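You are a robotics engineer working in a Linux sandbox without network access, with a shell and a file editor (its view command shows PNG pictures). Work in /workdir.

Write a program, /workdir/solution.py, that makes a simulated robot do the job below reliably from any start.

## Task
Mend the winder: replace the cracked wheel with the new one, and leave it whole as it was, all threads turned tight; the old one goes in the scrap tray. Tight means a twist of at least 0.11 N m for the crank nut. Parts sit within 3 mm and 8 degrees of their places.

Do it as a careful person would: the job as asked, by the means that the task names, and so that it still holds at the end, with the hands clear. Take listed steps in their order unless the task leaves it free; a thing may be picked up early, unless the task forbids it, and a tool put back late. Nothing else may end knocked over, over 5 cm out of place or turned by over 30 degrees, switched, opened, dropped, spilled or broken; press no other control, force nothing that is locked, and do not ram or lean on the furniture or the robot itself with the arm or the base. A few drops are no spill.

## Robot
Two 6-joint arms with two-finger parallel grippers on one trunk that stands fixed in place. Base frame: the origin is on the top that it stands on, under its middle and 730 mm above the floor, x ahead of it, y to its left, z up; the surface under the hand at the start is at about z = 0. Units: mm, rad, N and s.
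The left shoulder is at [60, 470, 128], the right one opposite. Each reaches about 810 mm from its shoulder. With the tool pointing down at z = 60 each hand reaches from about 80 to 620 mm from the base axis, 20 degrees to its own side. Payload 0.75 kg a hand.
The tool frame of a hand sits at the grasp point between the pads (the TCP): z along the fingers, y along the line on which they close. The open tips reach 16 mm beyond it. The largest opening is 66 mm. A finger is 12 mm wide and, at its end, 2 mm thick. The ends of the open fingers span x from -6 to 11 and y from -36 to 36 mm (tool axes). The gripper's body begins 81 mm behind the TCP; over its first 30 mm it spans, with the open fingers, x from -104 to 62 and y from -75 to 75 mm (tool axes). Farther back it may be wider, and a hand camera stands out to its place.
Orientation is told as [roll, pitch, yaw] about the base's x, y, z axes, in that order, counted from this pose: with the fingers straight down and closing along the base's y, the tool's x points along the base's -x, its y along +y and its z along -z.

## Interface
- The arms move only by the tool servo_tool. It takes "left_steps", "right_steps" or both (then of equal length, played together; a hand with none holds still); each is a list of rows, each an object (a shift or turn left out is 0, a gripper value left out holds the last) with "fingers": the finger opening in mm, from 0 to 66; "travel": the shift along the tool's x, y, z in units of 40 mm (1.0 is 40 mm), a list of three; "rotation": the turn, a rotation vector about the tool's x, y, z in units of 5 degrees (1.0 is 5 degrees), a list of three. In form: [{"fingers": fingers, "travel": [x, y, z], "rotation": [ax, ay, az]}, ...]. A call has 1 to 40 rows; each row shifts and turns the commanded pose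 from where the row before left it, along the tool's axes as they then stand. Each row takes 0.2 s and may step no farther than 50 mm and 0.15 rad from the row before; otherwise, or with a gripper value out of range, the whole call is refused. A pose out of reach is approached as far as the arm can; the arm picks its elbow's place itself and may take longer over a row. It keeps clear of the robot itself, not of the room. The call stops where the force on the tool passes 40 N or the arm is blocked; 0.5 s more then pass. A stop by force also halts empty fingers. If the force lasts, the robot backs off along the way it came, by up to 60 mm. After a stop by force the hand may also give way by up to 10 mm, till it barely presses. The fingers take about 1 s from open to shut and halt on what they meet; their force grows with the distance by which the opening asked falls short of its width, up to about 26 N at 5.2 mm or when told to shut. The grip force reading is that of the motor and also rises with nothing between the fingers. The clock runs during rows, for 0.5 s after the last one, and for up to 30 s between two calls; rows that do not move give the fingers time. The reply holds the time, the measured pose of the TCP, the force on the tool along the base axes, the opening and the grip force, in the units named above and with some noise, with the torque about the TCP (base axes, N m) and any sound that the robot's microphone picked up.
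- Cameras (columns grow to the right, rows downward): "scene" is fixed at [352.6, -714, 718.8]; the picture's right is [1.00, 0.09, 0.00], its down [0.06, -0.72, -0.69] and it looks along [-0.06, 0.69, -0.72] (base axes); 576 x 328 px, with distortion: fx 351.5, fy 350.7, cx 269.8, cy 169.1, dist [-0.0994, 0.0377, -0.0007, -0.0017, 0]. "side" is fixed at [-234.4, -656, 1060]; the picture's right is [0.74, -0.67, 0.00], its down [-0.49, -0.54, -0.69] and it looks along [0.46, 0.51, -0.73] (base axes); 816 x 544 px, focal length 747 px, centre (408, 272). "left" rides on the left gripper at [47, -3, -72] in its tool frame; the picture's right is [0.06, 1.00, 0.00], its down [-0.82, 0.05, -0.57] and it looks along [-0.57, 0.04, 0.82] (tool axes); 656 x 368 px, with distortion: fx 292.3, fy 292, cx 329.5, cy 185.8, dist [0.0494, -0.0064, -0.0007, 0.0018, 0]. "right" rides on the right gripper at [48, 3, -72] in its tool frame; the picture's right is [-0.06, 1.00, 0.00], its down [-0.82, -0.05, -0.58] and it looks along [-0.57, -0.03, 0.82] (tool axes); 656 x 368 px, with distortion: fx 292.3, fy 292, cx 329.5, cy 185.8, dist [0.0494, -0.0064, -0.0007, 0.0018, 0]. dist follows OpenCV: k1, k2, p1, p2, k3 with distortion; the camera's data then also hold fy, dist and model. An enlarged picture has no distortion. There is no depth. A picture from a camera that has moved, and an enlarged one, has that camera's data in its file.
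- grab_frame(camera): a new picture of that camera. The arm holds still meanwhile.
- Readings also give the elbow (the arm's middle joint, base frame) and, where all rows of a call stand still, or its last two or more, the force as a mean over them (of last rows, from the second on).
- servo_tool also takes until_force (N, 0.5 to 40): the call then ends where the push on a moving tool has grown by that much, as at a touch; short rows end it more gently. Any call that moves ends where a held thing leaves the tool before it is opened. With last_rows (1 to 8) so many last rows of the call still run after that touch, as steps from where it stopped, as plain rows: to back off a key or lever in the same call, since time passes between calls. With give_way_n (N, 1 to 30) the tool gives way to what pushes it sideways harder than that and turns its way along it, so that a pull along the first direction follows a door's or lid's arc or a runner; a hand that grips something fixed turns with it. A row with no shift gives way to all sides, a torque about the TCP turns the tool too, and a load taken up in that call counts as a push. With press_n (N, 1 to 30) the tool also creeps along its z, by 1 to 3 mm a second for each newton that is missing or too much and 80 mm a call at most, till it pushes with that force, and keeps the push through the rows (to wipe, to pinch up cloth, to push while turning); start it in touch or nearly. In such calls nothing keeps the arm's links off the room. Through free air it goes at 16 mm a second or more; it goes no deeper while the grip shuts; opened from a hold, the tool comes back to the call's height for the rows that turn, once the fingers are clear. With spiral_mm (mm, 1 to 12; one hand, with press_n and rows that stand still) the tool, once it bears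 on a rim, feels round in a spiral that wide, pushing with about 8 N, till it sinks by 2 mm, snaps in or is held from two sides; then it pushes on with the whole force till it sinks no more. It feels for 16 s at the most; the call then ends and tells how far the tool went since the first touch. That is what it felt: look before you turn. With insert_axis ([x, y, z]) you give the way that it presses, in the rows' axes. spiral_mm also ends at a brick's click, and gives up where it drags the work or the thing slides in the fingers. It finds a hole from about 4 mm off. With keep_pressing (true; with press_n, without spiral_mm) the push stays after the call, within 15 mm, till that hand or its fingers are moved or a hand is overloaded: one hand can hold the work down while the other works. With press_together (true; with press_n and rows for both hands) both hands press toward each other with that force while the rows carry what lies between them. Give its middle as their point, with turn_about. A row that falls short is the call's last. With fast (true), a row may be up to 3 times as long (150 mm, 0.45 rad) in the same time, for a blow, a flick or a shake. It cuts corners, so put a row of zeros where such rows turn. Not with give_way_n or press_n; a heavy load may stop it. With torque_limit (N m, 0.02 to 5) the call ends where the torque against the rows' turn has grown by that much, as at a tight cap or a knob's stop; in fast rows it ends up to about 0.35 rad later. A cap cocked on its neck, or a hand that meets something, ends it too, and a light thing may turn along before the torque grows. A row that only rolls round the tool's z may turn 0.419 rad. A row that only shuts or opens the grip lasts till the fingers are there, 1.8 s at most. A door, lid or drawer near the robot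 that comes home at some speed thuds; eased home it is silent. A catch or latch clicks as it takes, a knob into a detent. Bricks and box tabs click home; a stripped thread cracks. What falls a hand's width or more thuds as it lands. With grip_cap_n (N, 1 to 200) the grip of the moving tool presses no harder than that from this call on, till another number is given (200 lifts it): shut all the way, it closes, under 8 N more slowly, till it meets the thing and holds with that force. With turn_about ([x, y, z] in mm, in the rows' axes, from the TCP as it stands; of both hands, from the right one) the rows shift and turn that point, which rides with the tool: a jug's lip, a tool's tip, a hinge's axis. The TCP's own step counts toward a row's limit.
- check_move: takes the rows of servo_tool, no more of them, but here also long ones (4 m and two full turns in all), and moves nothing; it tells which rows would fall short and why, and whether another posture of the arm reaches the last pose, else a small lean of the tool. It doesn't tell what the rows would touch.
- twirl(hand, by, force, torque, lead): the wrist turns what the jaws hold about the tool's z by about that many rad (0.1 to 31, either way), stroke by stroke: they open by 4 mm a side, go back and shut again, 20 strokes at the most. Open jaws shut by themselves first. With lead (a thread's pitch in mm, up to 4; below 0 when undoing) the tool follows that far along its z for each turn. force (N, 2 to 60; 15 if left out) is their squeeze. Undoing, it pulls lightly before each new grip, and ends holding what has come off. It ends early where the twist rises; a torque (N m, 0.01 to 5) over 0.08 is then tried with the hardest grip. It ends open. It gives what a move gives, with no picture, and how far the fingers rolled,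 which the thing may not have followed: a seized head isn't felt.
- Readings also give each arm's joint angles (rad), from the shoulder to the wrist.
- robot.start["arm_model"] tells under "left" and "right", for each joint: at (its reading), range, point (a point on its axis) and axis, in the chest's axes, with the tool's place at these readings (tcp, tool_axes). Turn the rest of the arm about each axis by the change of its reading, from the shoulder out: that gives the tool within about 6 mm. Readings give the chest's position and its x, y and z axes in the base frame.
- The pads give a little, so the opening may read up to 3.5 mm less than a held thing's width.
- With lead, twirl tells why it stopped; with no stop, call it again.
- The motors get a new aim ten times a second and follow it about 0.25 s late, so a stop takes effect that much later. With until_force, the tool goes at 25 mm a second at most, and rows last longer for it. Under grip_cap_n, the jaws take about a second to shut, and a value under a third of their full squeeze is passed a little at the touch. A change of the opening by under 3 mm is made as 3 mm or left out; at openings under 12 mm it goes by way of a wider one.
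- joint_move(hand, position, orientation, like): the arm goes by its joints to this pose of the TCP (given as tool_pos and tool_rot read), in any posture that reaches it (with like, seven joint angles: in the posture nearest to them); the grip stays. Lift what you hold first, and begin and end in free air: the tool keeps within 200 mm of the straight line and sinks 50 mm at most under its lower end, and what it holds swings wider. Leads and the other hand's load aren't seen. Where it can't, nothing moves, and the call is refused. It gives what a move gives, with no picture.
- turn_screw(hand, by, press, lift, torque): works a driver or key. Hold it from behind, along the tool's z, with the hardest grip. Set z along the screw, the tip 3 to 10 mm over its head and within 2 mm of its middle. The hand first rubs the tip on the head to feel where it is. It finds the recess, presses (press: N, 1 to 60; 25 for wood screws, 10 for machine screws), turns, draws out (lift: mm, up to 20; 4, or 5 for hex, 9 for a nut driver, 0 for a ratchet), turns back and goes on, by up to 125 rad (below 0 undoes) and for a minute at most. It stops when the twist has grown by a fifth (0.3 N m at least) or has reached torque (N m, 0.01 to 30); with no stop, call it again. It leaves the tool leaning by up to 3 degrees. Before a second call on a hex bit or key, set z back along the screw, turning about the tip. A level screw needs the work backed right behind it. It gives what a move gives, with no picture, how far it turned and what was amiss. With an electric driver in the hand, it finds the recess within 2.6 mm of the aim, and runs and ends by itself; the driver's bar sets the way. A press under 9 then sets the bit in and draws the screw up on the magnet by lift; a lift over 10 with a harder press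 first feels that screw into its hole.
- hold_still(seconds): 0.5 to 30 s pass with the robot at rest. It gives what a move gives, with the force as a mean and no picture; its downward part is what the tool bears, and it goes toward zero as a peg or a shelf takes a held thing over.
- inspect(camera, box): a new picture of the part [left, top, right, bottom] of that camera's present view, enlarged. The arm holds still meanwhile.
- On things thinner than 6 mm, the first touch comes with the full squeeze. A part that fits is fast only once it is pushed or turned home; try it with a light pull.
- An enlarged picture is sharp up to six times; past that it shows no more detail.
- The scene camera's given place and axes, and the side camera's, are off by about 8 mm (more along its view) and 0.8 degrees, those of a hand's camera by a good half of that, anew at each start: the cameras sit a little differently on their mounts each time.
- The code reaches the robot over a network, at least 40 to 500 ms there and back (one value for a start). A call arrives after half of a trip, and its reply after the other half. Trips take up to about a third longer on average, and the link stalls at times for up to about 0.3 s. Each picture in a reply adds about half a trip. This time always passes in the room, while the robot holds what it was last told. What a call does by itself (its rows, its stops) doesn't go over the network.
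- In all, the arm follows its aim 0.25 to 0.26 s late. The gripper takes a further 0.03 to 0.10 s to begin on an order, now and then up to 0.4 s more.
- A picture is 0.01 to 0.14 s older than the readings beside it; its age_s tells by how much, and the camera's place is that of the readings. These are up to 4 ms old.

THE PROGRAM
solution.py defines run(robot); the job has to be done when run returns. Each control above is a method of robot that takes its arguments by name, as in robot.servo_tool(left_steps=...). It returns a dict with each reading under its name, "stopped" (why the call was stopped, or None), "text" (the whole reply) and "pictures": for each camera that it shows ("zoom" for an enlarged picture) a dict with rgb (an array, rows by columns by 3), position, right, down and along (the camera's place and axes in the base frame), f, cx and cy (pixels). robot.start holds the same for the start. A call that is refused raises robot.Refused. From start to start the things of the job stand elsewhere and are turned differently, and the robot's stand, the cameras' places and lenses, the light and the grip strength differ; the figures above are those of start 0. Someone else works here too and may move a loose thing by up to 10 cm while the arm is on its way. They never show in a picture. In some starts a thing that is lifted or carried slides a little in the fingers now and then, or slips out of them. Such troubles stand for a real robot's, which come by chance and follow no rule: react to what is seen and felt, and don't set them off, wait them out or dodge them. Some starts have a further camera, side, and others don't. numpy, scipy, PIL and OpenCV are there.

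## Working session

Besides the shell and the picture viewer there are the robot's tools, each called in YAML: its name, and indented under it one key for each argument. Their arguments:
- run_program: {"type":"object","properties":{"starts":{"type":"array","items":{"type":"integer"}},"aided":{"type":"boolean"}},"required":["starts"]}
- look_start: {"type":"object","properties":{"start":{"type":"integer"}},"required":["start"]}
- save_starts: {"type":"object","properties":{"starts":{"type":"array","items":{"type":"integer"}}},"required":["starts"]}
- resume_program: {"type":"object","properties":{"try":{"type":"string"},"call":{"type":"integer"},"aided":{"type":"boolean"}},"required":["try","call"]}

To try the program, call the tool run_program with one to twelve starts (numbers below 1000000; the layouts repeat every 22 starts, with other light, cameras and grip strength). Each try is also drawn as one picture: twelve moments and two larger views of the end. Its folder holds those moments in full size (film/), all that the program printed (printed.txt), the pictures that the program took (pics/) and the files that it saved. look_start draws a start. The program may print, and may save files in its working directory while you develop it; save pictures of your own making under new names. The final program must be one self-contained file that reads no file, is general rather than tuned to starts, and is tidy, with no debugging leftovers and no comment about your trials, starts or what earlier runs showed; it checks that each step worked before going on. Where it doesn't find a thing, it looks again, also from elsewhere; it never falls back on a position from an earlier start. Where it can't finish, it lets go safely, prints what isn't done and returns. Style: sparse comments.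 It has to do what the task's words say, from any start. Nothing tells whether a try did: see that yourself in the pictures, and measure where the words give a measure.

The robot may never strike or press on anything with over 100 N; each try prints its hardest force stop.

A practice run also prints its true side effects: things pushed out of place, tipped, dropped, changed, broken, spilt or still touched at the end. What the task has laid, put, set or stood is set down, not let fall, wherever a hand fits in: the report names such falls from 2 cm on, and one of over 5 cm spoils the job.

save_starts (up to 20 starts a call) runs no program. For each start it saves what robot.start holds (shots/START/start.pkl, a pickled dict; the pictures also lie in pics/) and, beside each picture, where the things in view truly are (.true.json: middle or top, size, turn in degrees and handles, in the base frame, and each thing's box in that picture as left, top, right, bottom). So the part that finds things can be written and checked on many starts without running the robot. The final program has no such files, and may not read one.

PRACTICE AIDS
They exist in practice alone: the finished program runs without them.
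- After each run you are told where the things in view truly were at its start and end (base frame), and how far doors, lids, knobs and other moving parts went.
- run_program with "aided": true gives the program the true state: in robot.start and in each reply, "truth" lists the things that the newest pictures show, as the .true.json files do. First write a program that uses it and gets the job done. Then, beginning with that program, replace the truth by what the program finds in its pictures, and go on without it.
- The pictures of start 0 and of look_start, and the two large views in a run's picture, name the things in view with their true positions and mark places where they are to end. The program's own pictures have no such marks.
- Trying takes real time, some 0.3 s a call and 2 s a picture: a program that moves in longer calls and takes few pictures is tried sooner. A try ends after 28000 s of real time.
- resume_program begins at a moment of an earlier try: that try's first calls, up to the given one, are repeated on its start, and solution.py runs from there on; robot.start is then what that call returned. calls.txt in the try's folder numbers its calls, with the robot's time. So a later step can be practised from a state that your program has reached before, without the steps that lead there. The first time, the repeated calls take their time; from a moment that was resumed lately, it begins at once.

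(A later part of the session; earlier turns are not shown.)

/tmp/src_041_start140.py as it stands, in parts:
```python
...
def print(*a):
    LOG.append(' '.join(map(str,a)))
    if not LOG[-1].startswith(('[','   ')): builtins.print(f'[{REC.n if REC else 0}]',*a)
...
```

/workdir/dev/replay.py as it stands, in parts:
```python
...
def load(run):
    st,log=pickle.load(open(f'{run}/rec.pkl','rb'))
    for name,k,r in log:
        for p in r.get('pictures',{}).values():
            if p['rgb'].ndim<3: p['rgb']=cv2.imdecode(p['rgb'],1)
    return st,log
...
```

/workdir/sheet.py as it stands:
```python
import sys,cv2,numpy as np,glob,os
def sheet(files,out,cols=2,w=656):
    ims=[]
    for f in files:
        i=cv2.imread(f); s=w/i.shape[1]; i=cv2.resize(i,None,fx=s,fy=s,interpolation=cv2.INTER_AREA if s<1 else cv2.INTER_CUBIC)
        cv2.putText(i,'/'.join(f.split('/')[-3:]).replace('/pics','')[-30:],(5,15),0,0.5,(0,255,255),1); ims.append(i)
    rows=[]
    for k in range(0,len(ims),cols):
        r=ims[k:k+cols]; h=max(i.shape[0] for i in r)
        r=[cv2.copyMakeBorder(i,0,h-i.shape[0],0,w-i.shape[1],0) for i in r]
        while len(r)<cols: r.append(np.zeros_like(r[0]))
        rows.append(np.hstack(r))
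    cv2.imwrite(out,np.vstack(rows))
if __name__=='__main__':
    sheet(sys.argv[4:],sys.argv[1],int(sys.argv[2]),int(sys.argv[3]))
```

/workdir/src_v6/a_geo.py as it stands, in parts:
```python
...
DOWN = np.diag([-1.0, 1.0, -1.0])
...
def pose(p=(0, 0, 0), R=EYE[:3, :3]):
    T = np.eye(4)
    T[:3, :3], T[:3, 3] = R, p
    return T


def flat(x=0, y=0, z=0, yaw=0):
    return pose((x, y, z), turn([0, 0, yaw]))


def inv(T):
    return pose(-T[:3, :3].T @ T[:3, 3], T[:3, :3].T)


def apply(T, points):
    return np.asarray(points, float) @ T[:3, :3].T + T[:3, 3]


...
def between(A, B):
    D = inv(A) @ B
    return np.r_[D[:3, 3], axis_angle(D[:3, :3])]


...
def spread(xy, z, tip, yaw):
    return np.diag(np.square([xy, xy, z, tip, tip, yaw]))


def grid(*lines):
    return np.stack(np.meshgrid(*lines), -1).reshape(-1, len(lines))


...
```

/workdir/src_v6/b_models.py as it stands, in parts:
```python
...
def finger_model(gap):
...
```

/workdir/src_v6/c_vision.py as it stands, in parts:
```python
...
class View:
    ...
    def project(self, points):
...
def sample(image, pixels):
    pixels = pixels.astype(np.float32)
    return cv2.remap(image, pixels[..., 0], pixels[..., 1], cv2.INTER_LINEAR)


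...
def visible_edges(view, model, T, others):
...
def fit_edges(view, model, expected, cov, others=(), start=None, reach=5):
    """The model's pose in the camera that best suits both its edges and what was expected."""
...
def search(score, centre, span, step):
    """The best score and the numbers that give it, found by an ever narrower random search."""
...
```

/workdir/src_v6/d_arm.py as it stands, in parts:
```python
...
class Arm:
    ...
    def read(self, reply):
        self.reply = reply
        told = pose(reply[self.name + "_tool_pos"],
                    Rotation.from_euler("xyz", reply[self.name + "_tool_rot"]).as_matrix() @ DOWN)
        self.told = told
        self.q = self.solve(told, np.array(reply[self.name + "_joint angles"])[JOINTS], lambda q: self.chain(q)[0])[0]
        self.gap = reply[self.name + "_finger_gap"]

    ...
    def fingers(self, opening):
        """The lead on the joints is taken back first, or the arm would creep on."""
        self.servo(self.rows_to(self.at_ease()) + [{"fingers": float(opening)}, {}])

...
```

run_program:
  starts: [213,220,235,242,199,200,201,202,203,204,205,215]

```text
start 213: the program ran to its end; ended at 613 s after 346 calls; force stops 0; side effects: none; picture: runs/048_start213/film.png
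truly, at the start (base frame, mm): new wheel middle [348.0, 177.0, 27.0], turned 17.0 degrees; crank middle [372.0, 12.0, 84.0], turned 90.0 degrees; crank nut middle [372.0, -10.0, 76.0], turned -90.0 degrees; cracked wheel middle [372.0, -10.0, 49.0], turned -90.0 degrees; scrap tray top [372.0, -310.0, 12.0], turned -90.0 degrees; scrap tray middle [372.0, -310.0, 23.0], turned -90.0 degrees; winder base middle [372.0, -60.0, 87.0], turned -90.0 degrees; parts board middle [372.0, -60.0, 4.0], turned -90.0 degrees; winder leaflet middle [630.0, -53.0, 133.0], turned -88.0 degrees
truly, at the end (base frame, mm): new wheel middle [365.0, -3.0, 49.0], turned 3.0 degrees; crank middle [364.0, 19.0, 84.0], turned 93.0 degrees; crank nut middle [365.0, -3.0, 76.0], turned 50.0 degrees; cracked wheel middle [380.0, -306.0, 31.0], turned -85.0 degrees; scrap tray top [372.0, -310.0, 12.0], turned -90.0 degrees; scrap tray middle [372.0, -310.0, 23.0], turned -90.0 degrees; winder base middle [367.0, -53.0, 87.0], turned -88.0 degrees; parts board middle [372.0, -60.0, 4.0], turned -90.0 degrees; thread reel middle [277.0, -640.0, 21.0], turned -90.0 degrees
[346] The winder is mended.

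start 220: the program ran to its end; ended at 467 s after 289 calls; force stops 0; side effects: none; picture: runs/048_start220/film.png
truly, at the start (base frame, mm): new wheel middle [375.0, 227.0, 27.0], turned 174.0 degrees; crank middle [372.0, 12.0, 84.0], turned 90.0 degrees; crank nut middle [372.0, -10.0, 76.0], turned -90.0 degrees; cracked wheel middle [372.0, -10.0, 49.0], turned -90.0 degrees; scrap tray top [372.0, -310.0, 12.0], turned -90.0 degrees; winder base middle [372.0, -60.0, 87.0], turned -90.0 degrees; parts board middle [372.0, -60.0, 4.0], turned -90.0 degrees; scrap tray middle [372.0, -310.0, 23.0], turned -90.0 degrees; winder leaflet middle [632.0, -41.0, 133.0], turned -89.0 degrees
truly, at the end (base frame, mm): new wheel middle [367.0, -5.0, 49.0], turned -178.0 degrees; crank middle [366.0, 17.0, 84.0], turned 92.0 degrees; crank nut middle [367.0, -5.0, 76.0], turned 151.0 degrees; cracked wheel middle [376.0, -307.0, 31.0], turned -90.0 degrees; scrap tray top [372.0, -310.0, 12.0], turned -90.0 degrees; scrap tray middle [372.0, -310.0, 23.0], turned -90.0 degrees; winder base middle [368.0, -55.0, 87.0], turned -89.0 degrees; parts board middle [372.0, -60.0, 4.0], turned -90.0 degrees; thread reel middle [277.0, -640.0, 21.0], turned -90.0 degrees
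[289] The winder is mended.

start 235: the program ran to its end; ended at 866 s after 415 calls; force stops 0; side effects: none; picture: runs/048_start235/film.png
truly, at the start (base frame, mm): new wheel middle [348.0, 177.0, 27.0], turned 17.0 degrees; crank middle [372.0, 12.0, 84.0], turned 90.0 degrees; crank nut middle [372.0, -10.0, 76.0], turned -90.0 degrees; cracked wheel middle [372.0, -10.0, 49.0], turned -90.0 degrees; scrap tray top [372.0, -310.0, 12.0], turned -90.0 degrees; winder base middle [372.0, -60.0, 87.0], turned -90.0 degrees; parts board middle [372.0, -60.0, 4.0], turned -90.0 degrees; scrap tray middle [372.0, -310.0, 23.0], turned -90.0 degrees; winder leaflet middle [630.0, -53.0, 133.0], turned -88.0 degrees
truly, at the end (base frame, mm): new wheel middle [369.0, -12.0, 49.0], turned 3.0 degrees; crank middle [368.0, 10.0, 84.0], turned 93.0 degrees; crank nut middle [191.0, -309.0, 12.0], turned 13.0 degrees; cracked wheel middle [381.0, -308.0, 31.0], turned -165.0 degrees; scrap tray top [372.0, -310.0, 12.0], turned -90.0 degrees; scrap tray middle [372.0, -310.0, 23.0], turned -90.0 degrees; winder base middle [370.0, -62.0, 87.0], turned -89.0 degrees; parts board middle [372.0, -60.0, 4.0], turned -90.0 degrees; thread reel middle [277.0, -640.0, 21.0], turned -90.0 degrees
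[93] Could not take the crank off at this go: the crank slipped out of the fingers.
[108] Could not get back the part that fell at this go: the crank slipped out of the fingers.
[245] Could not start the nut on its thread at this go: the nut slipped out of the fingers.
[271] Could not get back the part that fell at this go: the right arm was stopped: out of reach.
[288] Could not get back the part that fell at this go: the right arm was stopped: out of reach.
[306] Could not get back the part that fell at this go: the right arm was stopped: out of reach.
[326] Could not get back the part that fell at this go: the right arm was stopped: out of reach.
[358] Could not get back the part that fell at this go: the right arm was stopped: out of reach.
[390] Could not get back the part that fell at this go: the right arm was stopped: out of reach.
[410] Could not get back the part that fell at this go: the right arm was stopped: out of reach.
[415] Not done: get back the part that fell; start the nut on its thread; tighten the nut; set the crank as it stood.

start 242: the program ran to its end; ended at 743 s after 444 calls; force stops 0; side effects: none; picture: runs/048_start242/film.png
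truly, at the start (base frame, mm): new wheel middle [375.0, 227.0, 27.0], turned 173.0 degrees; crank middle [372.0, 12.0, 84.0], turned 90.0 degrees; crank nut middle [372.0, -10.0, 76.0], turned -90.0 degrees; cracked wheel middle [372.0, -10.0, 49.0], turned -90.0 degrees; scrap tray top [372.0, -310.0, 12.0], turned -90.0 degrees; winder base middle [372.0, -60.0, 87.0], turned -90.0 degrees; parts board middle [372.0, -60.0, 4.0], turned -90.0 degrees; scrap tray middle [372.0, -310.0, 23.0], turned -90.0 degrees; winder leaflet middle [632.0, -41.0, 133.0], turned -89.0 degrees
truly, at the end (base frame, mm): new wheel middle [376.0, -13.0, 49.0], turned -180.0 degrees; crank middle [377.0, 9.0, 84.0], turned 90.0 degrees; crank nut middle [376.0, -13.0, 76.0], turned -58.0 degrees; cracked wheel middle [381.0, -310.0, 31.0], turned -91.0 degrees; scrap tray top [372.0, -311.0, 12.0], turned -90.0 degrees; scrap tray middle [372.0, -311.0, 23.0], turned -90.0 degrees; winder base middle [376.0, -63.0, 87.0], turned -91.0 degrees; parts board middle [373.0, -61.0, 4.0], turned -90.0 degrees; thread reel middle [277.0, -640.0, 21.0], turned -90.0 degrees
[284] Could not start the nut on its thread at this go: the left hand does not get to its place.
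[444] The winder is mended.

start 199: the program ran to its end; ended at 1111 s after 534 calls; force stops 1, the hardest at 49 N; side effects: none; picture: runs/048_start199/film.png
truly, at the start (base frame, mm): new wheel middle [294.0, 231.0, 27.0], turned -88.0 degrees; crank middle [272.0, 12.0, 84.0], turned 90.0 degrees; crank nut middle [272.0, -10.0, 76.0], turned -90.0 degrees; cracked wheel middle [272.0, -10.0, 49.0], turned -90.0 degrees; scrap tray top [272.0, -310.0, 12.0], turned -90.0 degrees; winder base middle [272.0, -60.0, 87.0], turned -90.0 degrees; parts board middle [272.0, -60.0, 4.0], turned -90.0 degrees; winder leaflet middle [522.0, -65.0, 133.0], turned -88.0 degrees; scrap tray middle [272.0, -310.0, 23.0], turned -90.0 degrees
truly, at the end (base frame, mm): new wheel middle [270.0, -11.0, 49.0], turned -89.0 degrees; crank middle [270.0, 12.0, 84.0], turned 91.0 degrees; crank nut middle [270.0, -11.0, 76.0], turned 174.0 degrees; cracked wheel middle [276.0, -323.0, 31.0], turned -91.0 degrees; scrap tray top [276.0, -323.0, 12.0], turned -93.0 degrees; scrap tray middle [276.0, -323.0, 23.0], turned -93.0 degrees; winder base middle [271.0, -61.0, 87.0], turned -89.0 degrees; parts board middle [272.0, -60.0, 4.0], turned -90.0 degrees; thread reel middle [177.0, -640.0, 21.0], turned -90.0 degrees
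[205] Could not start the nut on its thread at this go: the nut slipped out of the fingers.
[226] Could not get back the part that fell at this go: the right arm was stopped: stopped in row 7 (right hand): the arm was blocked (forearm on something outside); the commanded pose is now the measured one.
[267] Could not get back the part that fell at this go: the right arm was stopped: stopped in row 4 (right hand): the force on the tool passed its limit at 49 N (the readings are from after the stop); the commanded pose is now the measured one.
[280] Could not get back the part that fell at this go: the right hand meets something.
[296] Could not get back the part that fell at this go: the right hand meets something.
[326] Could not get back the part that fell at this go: the right arm was stopped: stopped in row 16 (right hand): the arm was blocked (forearm on something outside); the commanded pose is now the measured one.
[335] Could not get back the part that fell at this go: the right arm was stopped: stopped in row 16 (right hand): the arm was blocked (forearm on something outside); the commanded pose is now the measured one.
[397] Could not get back the part that fell at this go: the right arm was stopped: stopped in row 34 (right hand): the arm was blocked (forearm on something outside); the commanded pose is now the measured one.
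[534] The winder is mended.

start 200: the program ran to its end; ended at 549 s after 290 calls; force stops 0; side effects: none; picture: runs/048_start200/film.png
truly, at the start (base frame, mm): new wheel middle [350.0, 287.0, 27.0], turned -155.0 degrees; crank middle [372.0, 112.0, 84.0], turned 90.0 degrees; crank nut middle [372.0, 90.0, 76.0], turned -90.0 degrees; cracked wheel middle [372.0, 90.0, 49.0], turned -90.0 degrees; scrap tray top [372.0, -210.0, 12.0], turned -90.0 degrees; winder base middle [372.0, 40.0, 87.0], turned -90.0 degrees; parts board middle [372.0, 40.0, 4.0], turned -90.0 degrees; scrap tray middle [372.0, -210.0, 23.0], turned -90.0 degrees; winder leaflet middle [607.0, 77.0, 133.0], turned -90.0 degrees
truly, at the end (base frame, mm): new wheel middle [372.0, 90.0, 49.0], turned 179.0 degrees; crank middle [372.0, 113.0, 84.0], turned 89.0 degrees; crank nut middle [372.0, 90.0, 76.0], turned 165.0 degrees; cracked wheel middle [377.0, -210.0, 31.0], turned -134.0 degrees; scrap tray top [372.0, -210.0, 12.0], turned -90.0 degrees; scrap tray middle [372.0, -210.0, 23.0], turned -90.0 degrees; parts board middle [372.0, 40.0, 4.0], turned -90.0 degrees; winder base middle [372.0, 40.0, 87.0], turned -90.0 degrees
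[290] The winder is mended.

start 201: the program ran to its end; ended at 499 s after 287 calls; force stops 0; side effects: none; picture: runs/048_start201/film.png
truly, at the start (base frame, mm): new wheel middle [451.0, 308.0, 27.0], turned -136.0 degrees; crank middle [372.0, 112.0, 84.0], turned 90.0 degrees; crank nut middle [372.0, 90.0, 76.0], turned -90.0 degrees; cracked wheel middle [372.0, 90.0, 49.0], turned -90.0 degrees; scrap tray top [372.0, -210.0, 12.0], turned -90.0 degrees; winder base middle [372.0, 40.0, 87.0], turned -90.0 degrees; parts board middle [372.0, 40.0, 4.0], turned -90.0 degrees; scrap tray middle [372.0, -210.0, 23.0], turned -90.0 degrees; winder leaflet middle [639.0, 40.0, 133.0], turned -90.0 degrees
truly, at the end (base frame, mm): new wheel middle [370.0, 90.0, 49.0], turned -88.0 degrees; crank middle [370.0, 113.0, 84.0], turned 92.0 degrees; crank nut middle [370.0, 90.0, 76.0], turned 162.0 degrees; cracked wheel middle [376.0, -209.0, 31.0], turned -119.0 degrees; scrap tray top [372.0, -210.0, 12.0], turned -90.0 degrees; scrap tray middle [372.0, -210.0, 23.0], turned -90.0 degrees; thread reel middle [277.0, -540.0, 21.0], turned -90.0 degrees; parts board middle [372.0, 40.0, 4.0], turned -90.0 degrees; winder base middle [371.0, 40.0, 87.0], turned -90.0 degrees
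[287] The winder is mended.

start 202: the program ran to its end; ended at 470 s after 277 calls; force stops 0; side effects: none; picture: runs/048_start202/film.png
truly, at the start (base frame, mm): new wheel middle [317.0, 324.0, 27.0], turned 179.0 degrees; crank middle [372.0, 162.0, 84.0], turned 90.0 degrees; crank nut middle [372.0, 140.0, 76.0], turned -90.0 degrees; cracked wheel middle [372.0, 140.0, 49.0], turned -90.0 degrees; scrap tray top [372.0, -160.0, 12.0], turned -90.0 degrees; winder base middle [372.0, 90.0, 87.0], turned -90.0 degrees; parts board middle [372.0, 90.0, 4.0], turned -90.0 degrees; scrap tray middle [372.0, -160.0, 23.0], turned -90.0 degrees; winder leaflet middle [604.0, 120.0, 133.0], turned -88.0 degrees
truly, at the end (base frame, mm): new wheel middle [369.0, 141.0, 49.0], turned -179.0 degrees; crank middle [369.0, 163.0, 84.0], turned 91.0 degrees; crank nut middle [369.0, 141.0, 76.0], turned 174.0 degrees; cracked wheel middle [374.0, -160.0, 31.0], turned -165.0 degrees; scrap tray top [372.0, -160.0, 12.0], turned -90.0 degrees; thread reel middle [277.0, -490.0, 21.0], turned -90.0 degrees; scrap tray middle [372.0, -160.0, 23.0], turned -90.0 degrees; winder base middle [370.0, 91.0, 87.0], turned -89.0 degrees; parts board middle [372.0, 90.0, 4.0], turned -90.0 degrees
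[277] The winder is mended.

start 203: the program ran to its end; ended at 382 s after 258 calls; force stops 0; side effects: none; picture: runs/048_start203/film.png
truly, at the start (base frame, mm): new wheel middle [301.0, 231.0, 27.0], turned -156.0 degrees; crank middle [322.0, 62.0, 84.0], turned 90.0 degrees; crank nut middle [322.0, 40.0, 76.0], turned -90.0 degrees; cracked wheel middle [322.0, 40.0, 49.0], turned -90.0 degrees; scrap tray top [322.0, -260.0, 12.0], turned -90.0 degrees; winder base middle [322.0, -10.0, 87.0], turned -90.0 degrees; parts board middle [322.0, -10.0, 4.0], turned -90.0 degrees; scrap tray middle [322.0, -260.0, 23.0], turned -90.0 degrees; winder leaflet middle [555.0, 5.0, 133.0], turned -90.0 degrees
truly, at the end (base frame, mm): new wheel middle [301.0, 230.0, 27.0], turned -156.0 degrees; crank middle [343.0, 29.0, 84.0], turned -20.0 degrees; crank nut middle [321.0, 37.0, 78.0], turned 7.0 degrees; cracked wheel middle [321.0, 37.0, 49.0], turned 160.0 degrees; scrap tray top [322.0, -261.0, 12.0], turned -90.0 degrees; scrap tray middle [322.0, -261.0, 23.0], turned -90.0 degrees; thread reel middle [227.0, -590.0, 21.0], turned -90.0 degrees; winder base middle [322.0, -13.0, 87.0], turned -90.0 degrees; parts board middle [322.0, -11.0, 4.0], turned -90.0 degrees
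[31] Could not take the nut off at this go: the left hand meets something.
[55] Could not take the nut off at this go: the left hand meets something.
[82] Could not take the nut off at this go: the left hand meets something.
[112] Could not take the nut off at this go: the left hand meets something.
[141] Could not take the nut off at this go: the left hand meets something.
[166] Could not take the nut off at this go: the left hand meets something.
[226] Could not take the nut off at this go: the fingers missed the nut.
[251] Could not take the nut off at this go: the fingers missed the nut.
[258] Not done: take the nut off; take the crank off; take the cracked wheel off; put the cracked wheel in the tray; fit the new wheel; fit the crank; start the nut on its thread; tighten the nut; set the crank as it stood.

start 204: the program ran to its end; ended at 448 s after 279 calls; force stops 0; side effects: none; picture: runs/048_start204/film.png
truly, at the start (base frame, mm): new wheel middle [267.0, 213.0, 27.0], turned 151.0 degrees; crank middle [322.0, 62.0, 84.0], turned 90.0 degrees; crank nut middle [322.0, 40.0, 76.0], turned -90.0 degrees; cracked wheel middle [322.0, 40.0, 49.0], turned -90.0 degrees; scrap tray top [322.0, -260.0, 12.0], turned -90.0 degrees; winder base middle [322.0, -10.0, 87.0], turned -90.0 degrees; parts board middle [322.0, -10.0, 4.0], turned -90.0 degrees; scrap tray middle [322.0, -260.0, 23.0], turned -90.0 degrees; winder leaflet middle [570.0, -9.0, 133.0], turned -86.0 degrees
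truly, at the end (base frame, mm): new wheel middle [318.0, 44.0, 49.0], turned -179.0 degrees; crank middle [318.0, 67.0, 84.0], turned 91.0 degrees; crank nut middle [318.0, 44.0, 76.0], turned -149.0 degrees; cracked wheel middle [322.0, -260.0, 31.0], turned 75.0 degrees; scrap tray top [322.0, -260.0, 12.0], turned -90.0 degrees; scrap tray middle [322.0, -260.0, 23.0], turned -90.0 degrees; thread reel middle [227.0, -590.0, 21.0], turned -90.0 degrees; winder base middle [319.0, -6.0, 87.0], turned -89.0 degrees; parts board middle [322.0, -10.0, 4.0], turned -90.0 degrees
[279] The winder is mended.

start 205: the program ran to its end; ended at 546 s after 287 calls; force stops 0; side effects: none; picture: runs/048_start205/film.png
truly, at the start (base frame, mm): new wheel middle [268.0, 235.0, 27.0], turned 80.0 degrees; crank middle [322.0, 62.0, 84.0], turned 90.0 degrees; crank nut middle [322.0, 40.0, 76.0], turned -90.0 degrees; cracked wheel middle [322.0, 40.0, 49.0], turned -90.0 degrees; scrap tray top [322.0, -260.0, 12.0], turned -90.0 degrees; winder base middle [322.0, -10.0, 87.0], turned -90.0 degrees; scrap tray middle [322.0, -260.0, 23.0], turned -90.0 degrees; parts board middle [322.0, -10.0, 4.0], turned -90.0 degrees; winder leaflet middle [579.0, 42.0, 133.0], turned -93.0 degrees
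truly, at the end (base frame, mm): new wheel middle [321.0, 41.0, 49.0], turned 90.0 degrees; crank middle [320.0, 64.0, 84.0], turned 90.0 degrees; crank nut middle [321.0, 41.0, 76.0], turned -167.0 degrees; cracked wheel middle [325.0, -259.0, 31.0], turned -88.0 degrees; scrap tray top [322.0, -260.0, 12.0], turned -90.0 degrees; scrap tray middle [322.0, -260.0, 23.0], turned -90.0 degrees; winder base middle [321.0, -9.0, 87.0], turned -90.0 degrees; parts board middle [322.0, -10.0, 4.0], turned -90.0 degrees
[287] The winder is mended.

start 215: the program ran to its end; ended at 588 s after 366 calls; force stops 0; side effects: none; picture: runs/048_start215/film.png
truly, at the start (base frame, mm): new wheel middle [408.0, 163.0, 27.0], turned -175.0 degrees; crank middle [322.0, 12.0, 84.0], turned 90.0 degrees; crank nut middle [322.0, -10.0, 76.0], turned -90.0 degrees; cracked wheel middle [322.0, -10.0, 49.0], turned -90.0 degrees; scrap tray top [322.0, -310.0, 12.0], turned -90.0 degrees; winder base middle [322.0, -60.0, 87.0], turned -90.0 degrees; scrap tray middle [322.0, -310.0, 23.0], turned -90.0 degrees; parts board middle [322.0, -60.0, 4.0], turned -90.0 degrees; winder leaflet middle [589.0, -60.0, 133.0], turned -90.0 degrees
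truly, at the end (base frame, mm): new wheel middle [322.0, -11.0, 49.0], turned -180.0 degrees; crank middle [322.0, 12.0, 84.0], turned 90.0 degrees; crank nut middle [322.0, -11.0, 76.0], turned 107.0 degrees; cracked wheel middle [324.0, -308.0, 31.0], turned -88.0 degrees; scrap tray top [322.0, -310.0, 12.0], turned -90.0 degrees; scrap tray middle [322.0, -310.0, 23.0], turned -90.0 degrees; winder base middle [322.0, -61.0, 87.0], turned -90.0 degrees; parts board middle [322.0, -60.0, 4.0], turned -90.0 degrees; side rail middle [187.0, 382.0, -303.0], turned -90.0 degrees
[366] The winder is mended.
```

```bash
cd /workdir; head -62 runs/048_start203/log.txt | cut -c1-180; ls runs/048_start203/ov | head -20
```

```text
[0 0s] ===== find the winder
[0 0s] start winder 4.2564216 330 55 0.0
[0 0s] start tray 0.67521775 340 -265 -0.08726646259971647
[0 0s] start new wheel 4.0737295 315 245 0.0
[3 6s] see mount: n 83 share 0.85 d [-8.9 -1.2 11. ] [ 0.1 -0.  -1.4] sd [0.1 0.1 0.2] [0.2 0.2 0.2]
[5 8s] see mount: n 85 share 0.87 d [-8.8 -0.8 11.2] [ 0.2 -0.  -1.5] sd [0.1 0.1 0.2] [0.2 0.2 0.2]
[8 14s] see mount: n 97 share 0.99 d [-0.1  2.2  4.4] [ 0.1  0.  -0.4] sd [0.1 0.1 0.1] [0.2 0.2 0.1]
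[10 18s] candidates [[2.01, 322.5, 52.5, 0.0], [1.55, 320.0, 30.0, 0.0], [1.54, 322.5, 75.0, 0.0]]
[10 18s] see winder: n 351 share 0.97 d [ -7.9  -4.2 -10.2] [ 1.9  1.4 -2. ] sd [0.1 0.2 0.4] [0.2 0.1 0.1]
[10 18s]     winder [330.7  41.4  -0. ] yaw -1.7 tip [ 0. -0.] | tool [334.8  85.4 219.6] yaw -89.5 tip [-0.8  0.8]
[12 23s] see winder: n 232 share 0.95 d [2.3 5.5 0.6] [ 0.2 -0.2  0.1] sd [0.1 0.1 0.2] [0.1 0.1 0.1]
[12 23s]     winder [331.4  41.3   0. ] yaw -3.6 tip [-0. -0.] | tool [302.6  37.5 151.3] yaw -3.7 tip [ 0.6 -0.5]
[12 23s] ===== take the nut off
[15 29s] see winder: n 164 share 0.95 d [ 0.7 -4.6 -0. ] [-0.1  0.  -0.1] sd [0.1 0.2 0.2] [0.2 0.1 0.1]
[15 29s]     winder [333.1  37.9  -0. ] yaw -3.9 tip [-0. -0.] | tool [334.5  42.9 130.8] yaw -93.7 tip [-0.1 -0. ]
[17 33s] settled in 0 [ 1.3 -0.2  0.2] [-7. -8. 23.]
[25 42s] settled in 8 [-0.6  0.6 -2.4] [17. 10. -1.]
[27 44s] see nut: n 28 share 0.29 d [-1.2 -1.  -0.9] [ 0.   0.1 -0.1] sd [0.2 0.1 0.4] [0.3 0.3 1. ]
[28 44s] see nut: n 85 share 0.89 d [-5.8  0.1 -0.4] [ 0.  -0.1 -0.3] sd [0.2 0.1 0.2] [0.2 0.3 1. ]
[28 44s]     nut [332.6  38.2  68.9] yaw -3.9 tip [-0.  0.] | tool [338.7  38.3  93.2] yaw 157.9 tip [-0.5  1.2]
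Could not take the nut off at this go: the left hand meets something.
[31 48s] ===== let go
[33 52s] ===== check on the winder
[36 58s] candidates [[2.12, 335.71, 37.8, -0.06], [1.68, 333.21, 15.3, -0.06], [1.59, 335.71, 60.3, -0.06]]
[36 58s] see winder: n 348 share 0.97 d [-3.   1.1  0.1] [ 0.  0. -0.] sd [0.1 0.2 0.3] [0.1 0.1 0.1]
[36 58s]     winder [335.4  39.    0. ] yaw -3.6 tip [-0. -0.] | tool [335.4  71.4 215.7] yaw -90.2 tip [ 0.5 -0.4]
[36 58s] ===== take the nut off
[39 62s] see winder: n 162 share 0.94 d [ 3.  -1.6  0.2] [-0.  -0.   0.1] sd [0.1 0.2 0.2] [0.1 0.1 0.1]
[39 62s]     winder [338.   37.3   0. ] yaw -3.3 tip [-0. -0.] | tool [332.2  40.7 133.6] yaw -93.5 tip [ 0.1 -0.3]
[42 67s] settled in 1 [-0.4 -0.9  0.8] [-3. -2. -6.]
[50 77s] settled in 8 [-0.7  0.1 -2.5] [10.  4. -2.]
[52 78s] see nut: n 26 share 0.27 d [-0.9 -0.4 -0.8] [ 0.1  0.1 -0.1] sd [0.2 0.1 0.4] [0.3 0.3 1. ]
[53 78s] see nut: n 86 share 0.90 d [-5.7  0.8 -0.1] [ 0.  -0.  -0.2] sd [0.2 0.1 0.2] [0.2 0.2 1. ]
[53 78s]     nut [335.8  38.2  68.9] yaw -3.3 tip [-0.  0.] | tool [342.2  37.8  92.8] yaw 158.6 tip [0.2 0.1]
Could not take the nut off at this go: the left hand meets something.
[55 82s] ===== let go
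[57 85s] ===== check on the winder
[60 92s] candidates [[2.13, 338.26, 36.89, -0.05], [1.67, 338.26, 14.39, -0.05], [1.61, 338.26, 59.39, -0.05]]
[60 92s] see winder: n 351 share 0.96 d [-2.6  1.6  0.1] [-0.   0.1 -0.1] sd [0.1 0.2 0.3] [0.1 0.1 0.1]
[60 92s]     winder [338.7  38.7   0. ] yaw -3.2 tip [-0. -0.] | tool [338.9  72.4 216.3] yaw -90.3 tip [ 0.6 -0.9]
[60 92s] ===== take the nut off
[63 96s] see winder: n 161 share 0.95 d [ 3.7 -1.   0.2] [-0.  -0.1  0.2] sd [0.1 0.2 0.2] [0.1 0.1 0.1]
[63 96s]     winder [342.   37.6   0. ] yaw -2.7 tip [-0. -0.] | tool [337.3  39.3 131. ] yaw -93.1 tip [ 0.6 -0.5]
[65 100s] settled in 0 [-0.  -1.3 -0.6] [-8. -3. 17.]
[73 109s] settled in 8 [-0.5  0.8 -2.5] [ 6.  2. -2.]
[75 110s] see nut: n 27 share 0.28 d [-1.3 -0.8 -1.2] [ 0.1  0.1 -0.1] sd [0.2 0.1 0.4] [0.3 0.3 1. ]
[76 110s] see nut: n 87 share 0.91 d [-5.9  0.3 -0.2] [ 0.  -0.  -0.2] sd [0.2 0.1 0.2] [0.2 0.2 1. ]
[76 110s]     nut [339.3  38.5  68.9] yaw -2.7 tip [-0.  0.] | tool [346.3  37.3  92.9] yaw 159.3 tip [-0.3  0.4]
Could not take the nut off at this go: the left hand meets something.
[82 119s] ===== let go
[84 122s] ===== check on the winder
[87 129s] candidates [[2.13, 341.89, 35.21, -0.04], [1.64, 344.39, 57.71, -0.04], [1.64, 341.89, 12.71, -0.04]]
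[87 129s] see winder: n 344 share 0.95 d [-2.   0.6  0.1] [-0. -0.  0.] sd [0.1 0.2 0.3] [0.1 0.1 0.1]
[87 129s]     winder [342.3  38.4   0. ] yaw -2.5 tip [-0. -0.] | tool [339.7  70.3 215.3] yaw -90.4 tip [ 0.7 -0.5]
[87 129s] ===== take the nut off
[90 133s] see winder: n 155 share 0.93 d [ 2.7 -1.   0.1] [-0.  -0.   0.1] sd [0.1 0.2 0.2] [0.1 0.1 0.1]
[90 133s]     winder [344.7  37.4   0. ] yaw -2.3 tip [-0. -0.] | tool [337.8  37.2 129.2] yaw -92.8 tip [ 0.6 -0.3]
[94 139s] settled in 2 [ 0.6 -0.2  0.6] [-7. -6. -4.]
[102 149s] settled in 8 [ 0.1  0.8 -2.3] [11.  9.  0.]
[104 150s] see nut: n 31 share 0.32 d [-0.2 -0.5  1. ] [-0.1 -0.1 -0. ] sd [0.2 0.1 0.4] [0.3 0.3 1. ]
[105 150s] see nut: n 89 share 0.93 d [-5.9  0.7 -0.2] [ 0.   0.  -0.3] sd [0.1 0.1 0.2] [0.2 0.2 1. ]
[105 150s]     nut [341.9  38.6  68.8] yaw -2.3 tip [-0.  0.] | tool [347.7  37.6  92.9] yaw 158.9 tip [-0.6  0.7]
003_mount.jpg
005_mount.jpg
008_mount.jpg
010_winder.jpg
012_winder.jpg
015_winder.jpg
027_nut.jpg
028_nut.jpg
036_winder.jpg
039_winder.jpg
052_nut.jpg
053_nut.jpg
060_winder.jpg
063_winder.jpg
075_nut.jpg
076_nut.jpg
087_winder.jpg
090_winder.jpg
104_nut.jpg
105_nut.jpg
```

```bash
cd /workdir && python3 sheet.py /tmp/a.png 2 620 runs/048_start203/ov/003_mount.jpg runs/048_start203/ov/005_mount.jpg runs/048_start203/ov/008_mount.jpg runs/048_start203/ov/028_nut.jpg; grep -h "see mount" runs/04[3-8]*/log.txt | awk '{print $6,$8,$10,$11,$12,$13}' | tr -d '[]' | python3 -c "
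import sys,re,numpy as np,glob
R=[]
for d in sorted(glob.glob('/workdir/runs/04[1-8]*')):
    try: L=open(d+'/log.txt').read()
    except: continue
    for m in re.finditer(r'see mount: n (\d+) share ([\d.]+) d \[(.*?)\] \[(.*?)\]',L):
        R.append((d[-3:],int(m[1]),float(m[2]),*map(float,m[3].split()),*map(float,m[4].split())))
A=np.array([r[1:] for r in R]); np.set_printoptions(precision=2,suppress=True)
print(len(A),A.mean(0),A.std(0))
for r in R:
    if r[2]<0.9 or abs(r[3])>7.5 or abs(r[5])>9: print(r)
"
```

```text
153 [90.08  0.95  0.61  0.74  0.75  0.01 -0.03 -0.05] [10.08  0.09  4.43  2.83  5.26  0.15  0.13  0.3 ]
('140', 82, 0.88, 5.0, 3.9, -0.4, -0.0, 0.0, -0.1)
('141', 99, 0.99, 0.6, 3.0, 10.5, -0.1, -0.0, 0.3)
('141', 59, 0.69, 5.1, -0.4, -11.0, -0.1, -0.0, 0.0)
('141', 61, 0.71, 5.1, -0.3, -11.0, -0.1, -0.0, 0.0)
('141', 63, 0.73, 5.0, -0.4, -11.5, -0.1, -0.0, 0.0)
('143', 89, 0.89, -4.9, -0.9, 15.1, -0.0, -0.0, -0.0)
('144', 68, 0.71, 1.9, -0.7, 0.7, 0.1, -0.1, -0.1)
('144', 67, 0.71, 1.8, -0.6, -1.1, 0.2, 0.0, -0.1)
('144', 67, 0.71, 1.7, -0.7, -1.3, 0.2, 0.0, -0.1)
('146', 100, 1.0, -7.9, -4.8, 9.6, -0.1, -0.1, 0.1)
('147', 80, 0.89, 2.5, 3.0, -8.5, -0.1, -0.1, 0.1)
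('148', 69, 0.79, 5.8, -2.7, -9.6, -0.1, -0.0, 0.1)
('149', 82, 0.84, 2.3, -1.7, 3.4, -0.1, 0.0, 0.1)
('150', 83, 0.89, 3.5, 7.5, -0.2, -0.1, 0.0, 0.3)
('150', 70, 0.8, 9.1, -0.9, -6.5, 0.1, 0.0, -0.2)
('151', 79, 0.84, 3.5, 0.0, -0.8, 0.2, -0.0, -0.3)
('152', 69, 0.7, -4.7, 2.0, 4.5, -0.1, -0.1, 0.0)
('152', 74, 0.8, 5.7, -0.2, -3.1, -0.0, 0.0, -0.1)
('155', 55, 0.55, -4.8, 3.6, 8.5, 0.1, -0.0, -0.0)
('155', 63, 0.63, -5.1, 3.4, 7.8, 0.1, -0.0, -0.2)
('155', 49, 0.51, -1.4, 0.6, -0.6, 0.1, -0.0, -0.1)
('159', 65, 0.71, 6.7, 0.6, -2.6, -0.0, 0.0, -0.0)
('159', 69, 0.76, 6.7, 0.2, -4.0, 0.1, 0.0, -0.1)
('160', 72, 0.79, 6.6, 2.5, -3.1, 0.1, 0.0, -0.1)
('162', 93, 0.93, -7.4, -0.2, 12.8, -0.2, -0.0, 0.2)
('163', 99, 1.0, -9.6, 5.9, 11.4, -0.1, -0.0, 0.2)
('165', 99, 0.99, -8.9, -0.3, 3.7, -0.2, -0.2, 0.1)
('171', 99, 0.99, -1.9, 4.1, 11.1, -0.2, -0.0, 0.3)
('174', 100, 1.0, -9.0, 2.7, 7.9, 0.2, 0.1, -0.4)
('179', 99, 0.99, -7.6, 0.1, 4.1, 0.1, 0.2, 0.5)
('182', 82, 0.89, 2.6, 0.5, -2.8, 0.0, -0.0, -0.1)
('183', 85, 0.93, 9.5, 2.1, -1.2, 0.1, 0.1, -0.1)
('187', 82, 0.98, 7.6, 5.0, -12.8, -0.0, 0.1, 0.2)
('188', 99, 0.99, -8.0, 0.6, 5.6, 0.3, -0.1, -0.0)
('189', 100, 1.0, -11.0, 0.2, 3.2, 0.3, -0.0, -0.2)
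('191', 91, 1.0, 8.2, -0.7, -2.2, -0.0, -0.2, -0.3)
('193', 99, 0.99, -1.6, -1.7, 11.5, 0.2, 0.4, -0.3)
('194', 89, 0.99, 7.6, 1.4, -5.3, -0.1, -0.1, -0.4)
('195', 85, 0.97, 7.7, 3.0, -7.8, 0.0, 0.0, -0.3)
('202', 86, 0.99, 9.9, -3.6, -5.4, 0.1, -0.1, 0.4)
('203', 83, 0.85, -8.9, -1.2, 11.0, 0.1, -0.0, -1.4)
('203', 85, 0.87, -8.8, -0.8, 11.2, 0.2, -0.0, -1.5)
('204', 87, 0.87, -2.2, 2.6, 5.4, 0.2, -0.1, -0.1)
```

View /tmp/a.png

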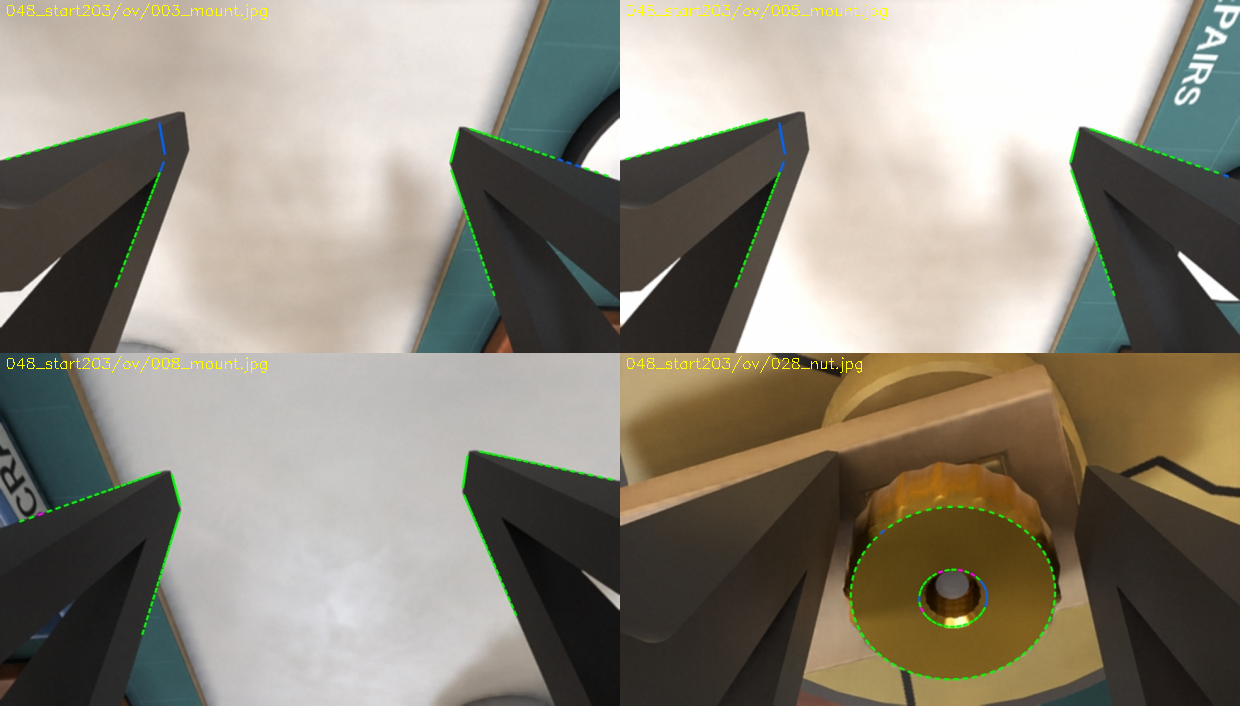

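```bash
cd /workdir && cat dev/t51.py | head -30; cat > dev/t53.py <<'E'
"""collect finger pictures"""
import glob,pickle,numpy as np,cv2
out=[]
for d in sorted(glob.glob('/workdir/runs/0[34][0-9]_start*')):
    try: first,log=pickle.load(open(d+'/rec.pkl','rb'))
    except Exception as e: continue
    if 'arm_model' not in first: continue
    for i,(name,k,r) in enumerate(log[:20]):
        if name=='inspect' and list(k['box'])==[120,50,540,286]:
            out.append((d.split('/')[-1],i+1,k['camera'],r))
print(len(out)); pickle.dump(out,open('/workdir/dev/fingers.pkl','wb'))
print(out[-1][3].keys())
E
python3 dev/t53.py
```

```text
"""collect the arguments of all best_fit / finger fits of a run"""
import sys; sys.path.insert(0,'/workdir/dev')
from replay import *
import replay as R, builtins
run=sys.argv[1]
src=open(f'{run}/solution.py').read()
src+='''
CASES=[]
_bf=best_fit
def best_fit(view,model,expected,cov,others,reach,starts=()):
    f=_bf(view,model,expected,cov,others,reach,starts)
    P=lambda m:dict(m.__dict__)
    v={k:x for k,x in view.__dict__.items() if k not in('rgb','tones','clear')}
    CASES.append(dict(n=REC.n,view=v,clear=cv2.imencode('.png',(view.clear*255).astype(np.uint8))[1],model=P(model),expected=expected,cov=cov,others=[(P(m),T) for m,T in others],reach=reach,starts=list(starts),pose=f.pose,count=f.count,share=f.share,tag=None,fit=id(f)))
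    KEEP.append(f)
    return f
KEEP=[]
def report(tag,f):
    for c in CASES[-1:]:
        if c['fit']==id(f): c['tag']=tag
'''
name=os.path.basename(run)
open(f'/tmp/src_{name}.py','w').write(src)
g,_=replay(run,src=f'/tmp/src_{name}.py')
cases=[c for c in g['CASES'] if c['tag']]
pickle.dump(cases,open(f'/tmp/cases_{name}.pkl','wb'))
print(name,len(cases))
201
dict_keys(['stopped', 'text', '1.59 times; it has an f, cx and cy of its own', 'pictures'])
```

```bash
cd /workdir && cat > dev/t54.py <<'E'
"""silhouette search for the mount"""
import pickle,sys,numpy as np,cv2,glob,time
from multiprocessing import Pool
src=''.join(open(f).read() for f in sorted(glob.glob('/workdir/src/[a-g]_*.py')))
exec(src); say=report=lambda *a:None
np.set_printoptions(precision=1,suppress=True,linewidth=200)
D=pickle.load(open('/workdir/dev/fingers.pkl','rb'))
def setup(i):
    d,n,cam,r=D[i]
    first,log=pickle.load(open(f'/workdir/runs/{d}/rec.pkl','rb'))
    last=[x[2] for x in log[:n] if cam+'_tool_pos' in x[2]][-1]
    told=pose(last[cam+'_tool_pos'],Rotation.from_euler('xyz',last[cam+'_tool_rot']).as_matrix()@DOWN)
    p=dict(r['pictures']['zoom']); p['rgb']=cv2.imdecode(p['rgb'],1)
    view=View(p); return view,inv(view.told)@told,last[cam+'_finger_gap']
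def dark_outline(view,model,expected):
    rows,_,normal,_=visible_edges(view,model,expected,())
    level=np.clip(view.tones[...,2],-1.6,-0.4)
    def score(shifts):
        pixels=view.project(apply(expected,rows[:,:3]+shifts[:,None]))
        pixels=np.clip(pixels,8,view.size-9)
        return (sample(level,pixels+5*normal)-sample(level,pixels-5*normal)).mean(1)
    return search(score,np.zeros(3),[18,14,24],[3,2,4])
def one(i):
    view,expected,gap=setup(i); m=finger_model(gap); cov=spread(6,8,0.006,0.009)
    fits=[fit_edges(view,m,expected,cov,(),expected@flat(*s),6) for s in grid([-8,0,8],[-6,0,6],[-10,0,10])]
    old=max(fits,key=lambda f:f.count)
    t=time.time(); sc,shift=dark_outline(view,m,expected)
    new=fit_edges(view,m,expected,cov,(),expected@flat(*shift),2)
    a,b=between(expected,old.pose),between(expected,new.pose)
    return i,old.count,old.share,new.count,new.share,a,b,sc,shift,time.time()-t
if __name__=='__main__':
    with Pool(6) as p: R=p.map(one,range(len(D)))
    for i,oc,os_,nc,ns,a,b,sc,shift,t in R:
        if np.abs(a-b)[:3].max()>1.0 or ns<0.75: print(i,D[i][:3],oc,round(os_,2),nc,round(ns,2),a[:3],b[:3],np.degrees(b[3:]),round(float(sc),2),shift)
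    print(np.mean([r[-1] for r in R]), np.std([r[6][:3] for r in R],0), np.max([abs(r[6][:3]) for r in R],0))
E
nproc; python3 dev/t54.py
```

```text
2
184 ('048_start203', 3, 'left') 83 0.85 98 0.98 [-8.9 -1.2 11. ] [-12.    2.   20.1] [ 0.1 -0.1 -0. ] 0.8 [-13.    2.   21.2]
185 ('048_start203', 5, 'left') 85 0.87 100 1.0 [-8.8 -0.8 11.2] [-11.9   2.5  20.3] [ 0.1 -0.1 -0.1] 0.85 [-12.6   2.5  21.2]
0.15624678312842524 [4.3 2.8 5.3] [12.   9.  20.3]
```

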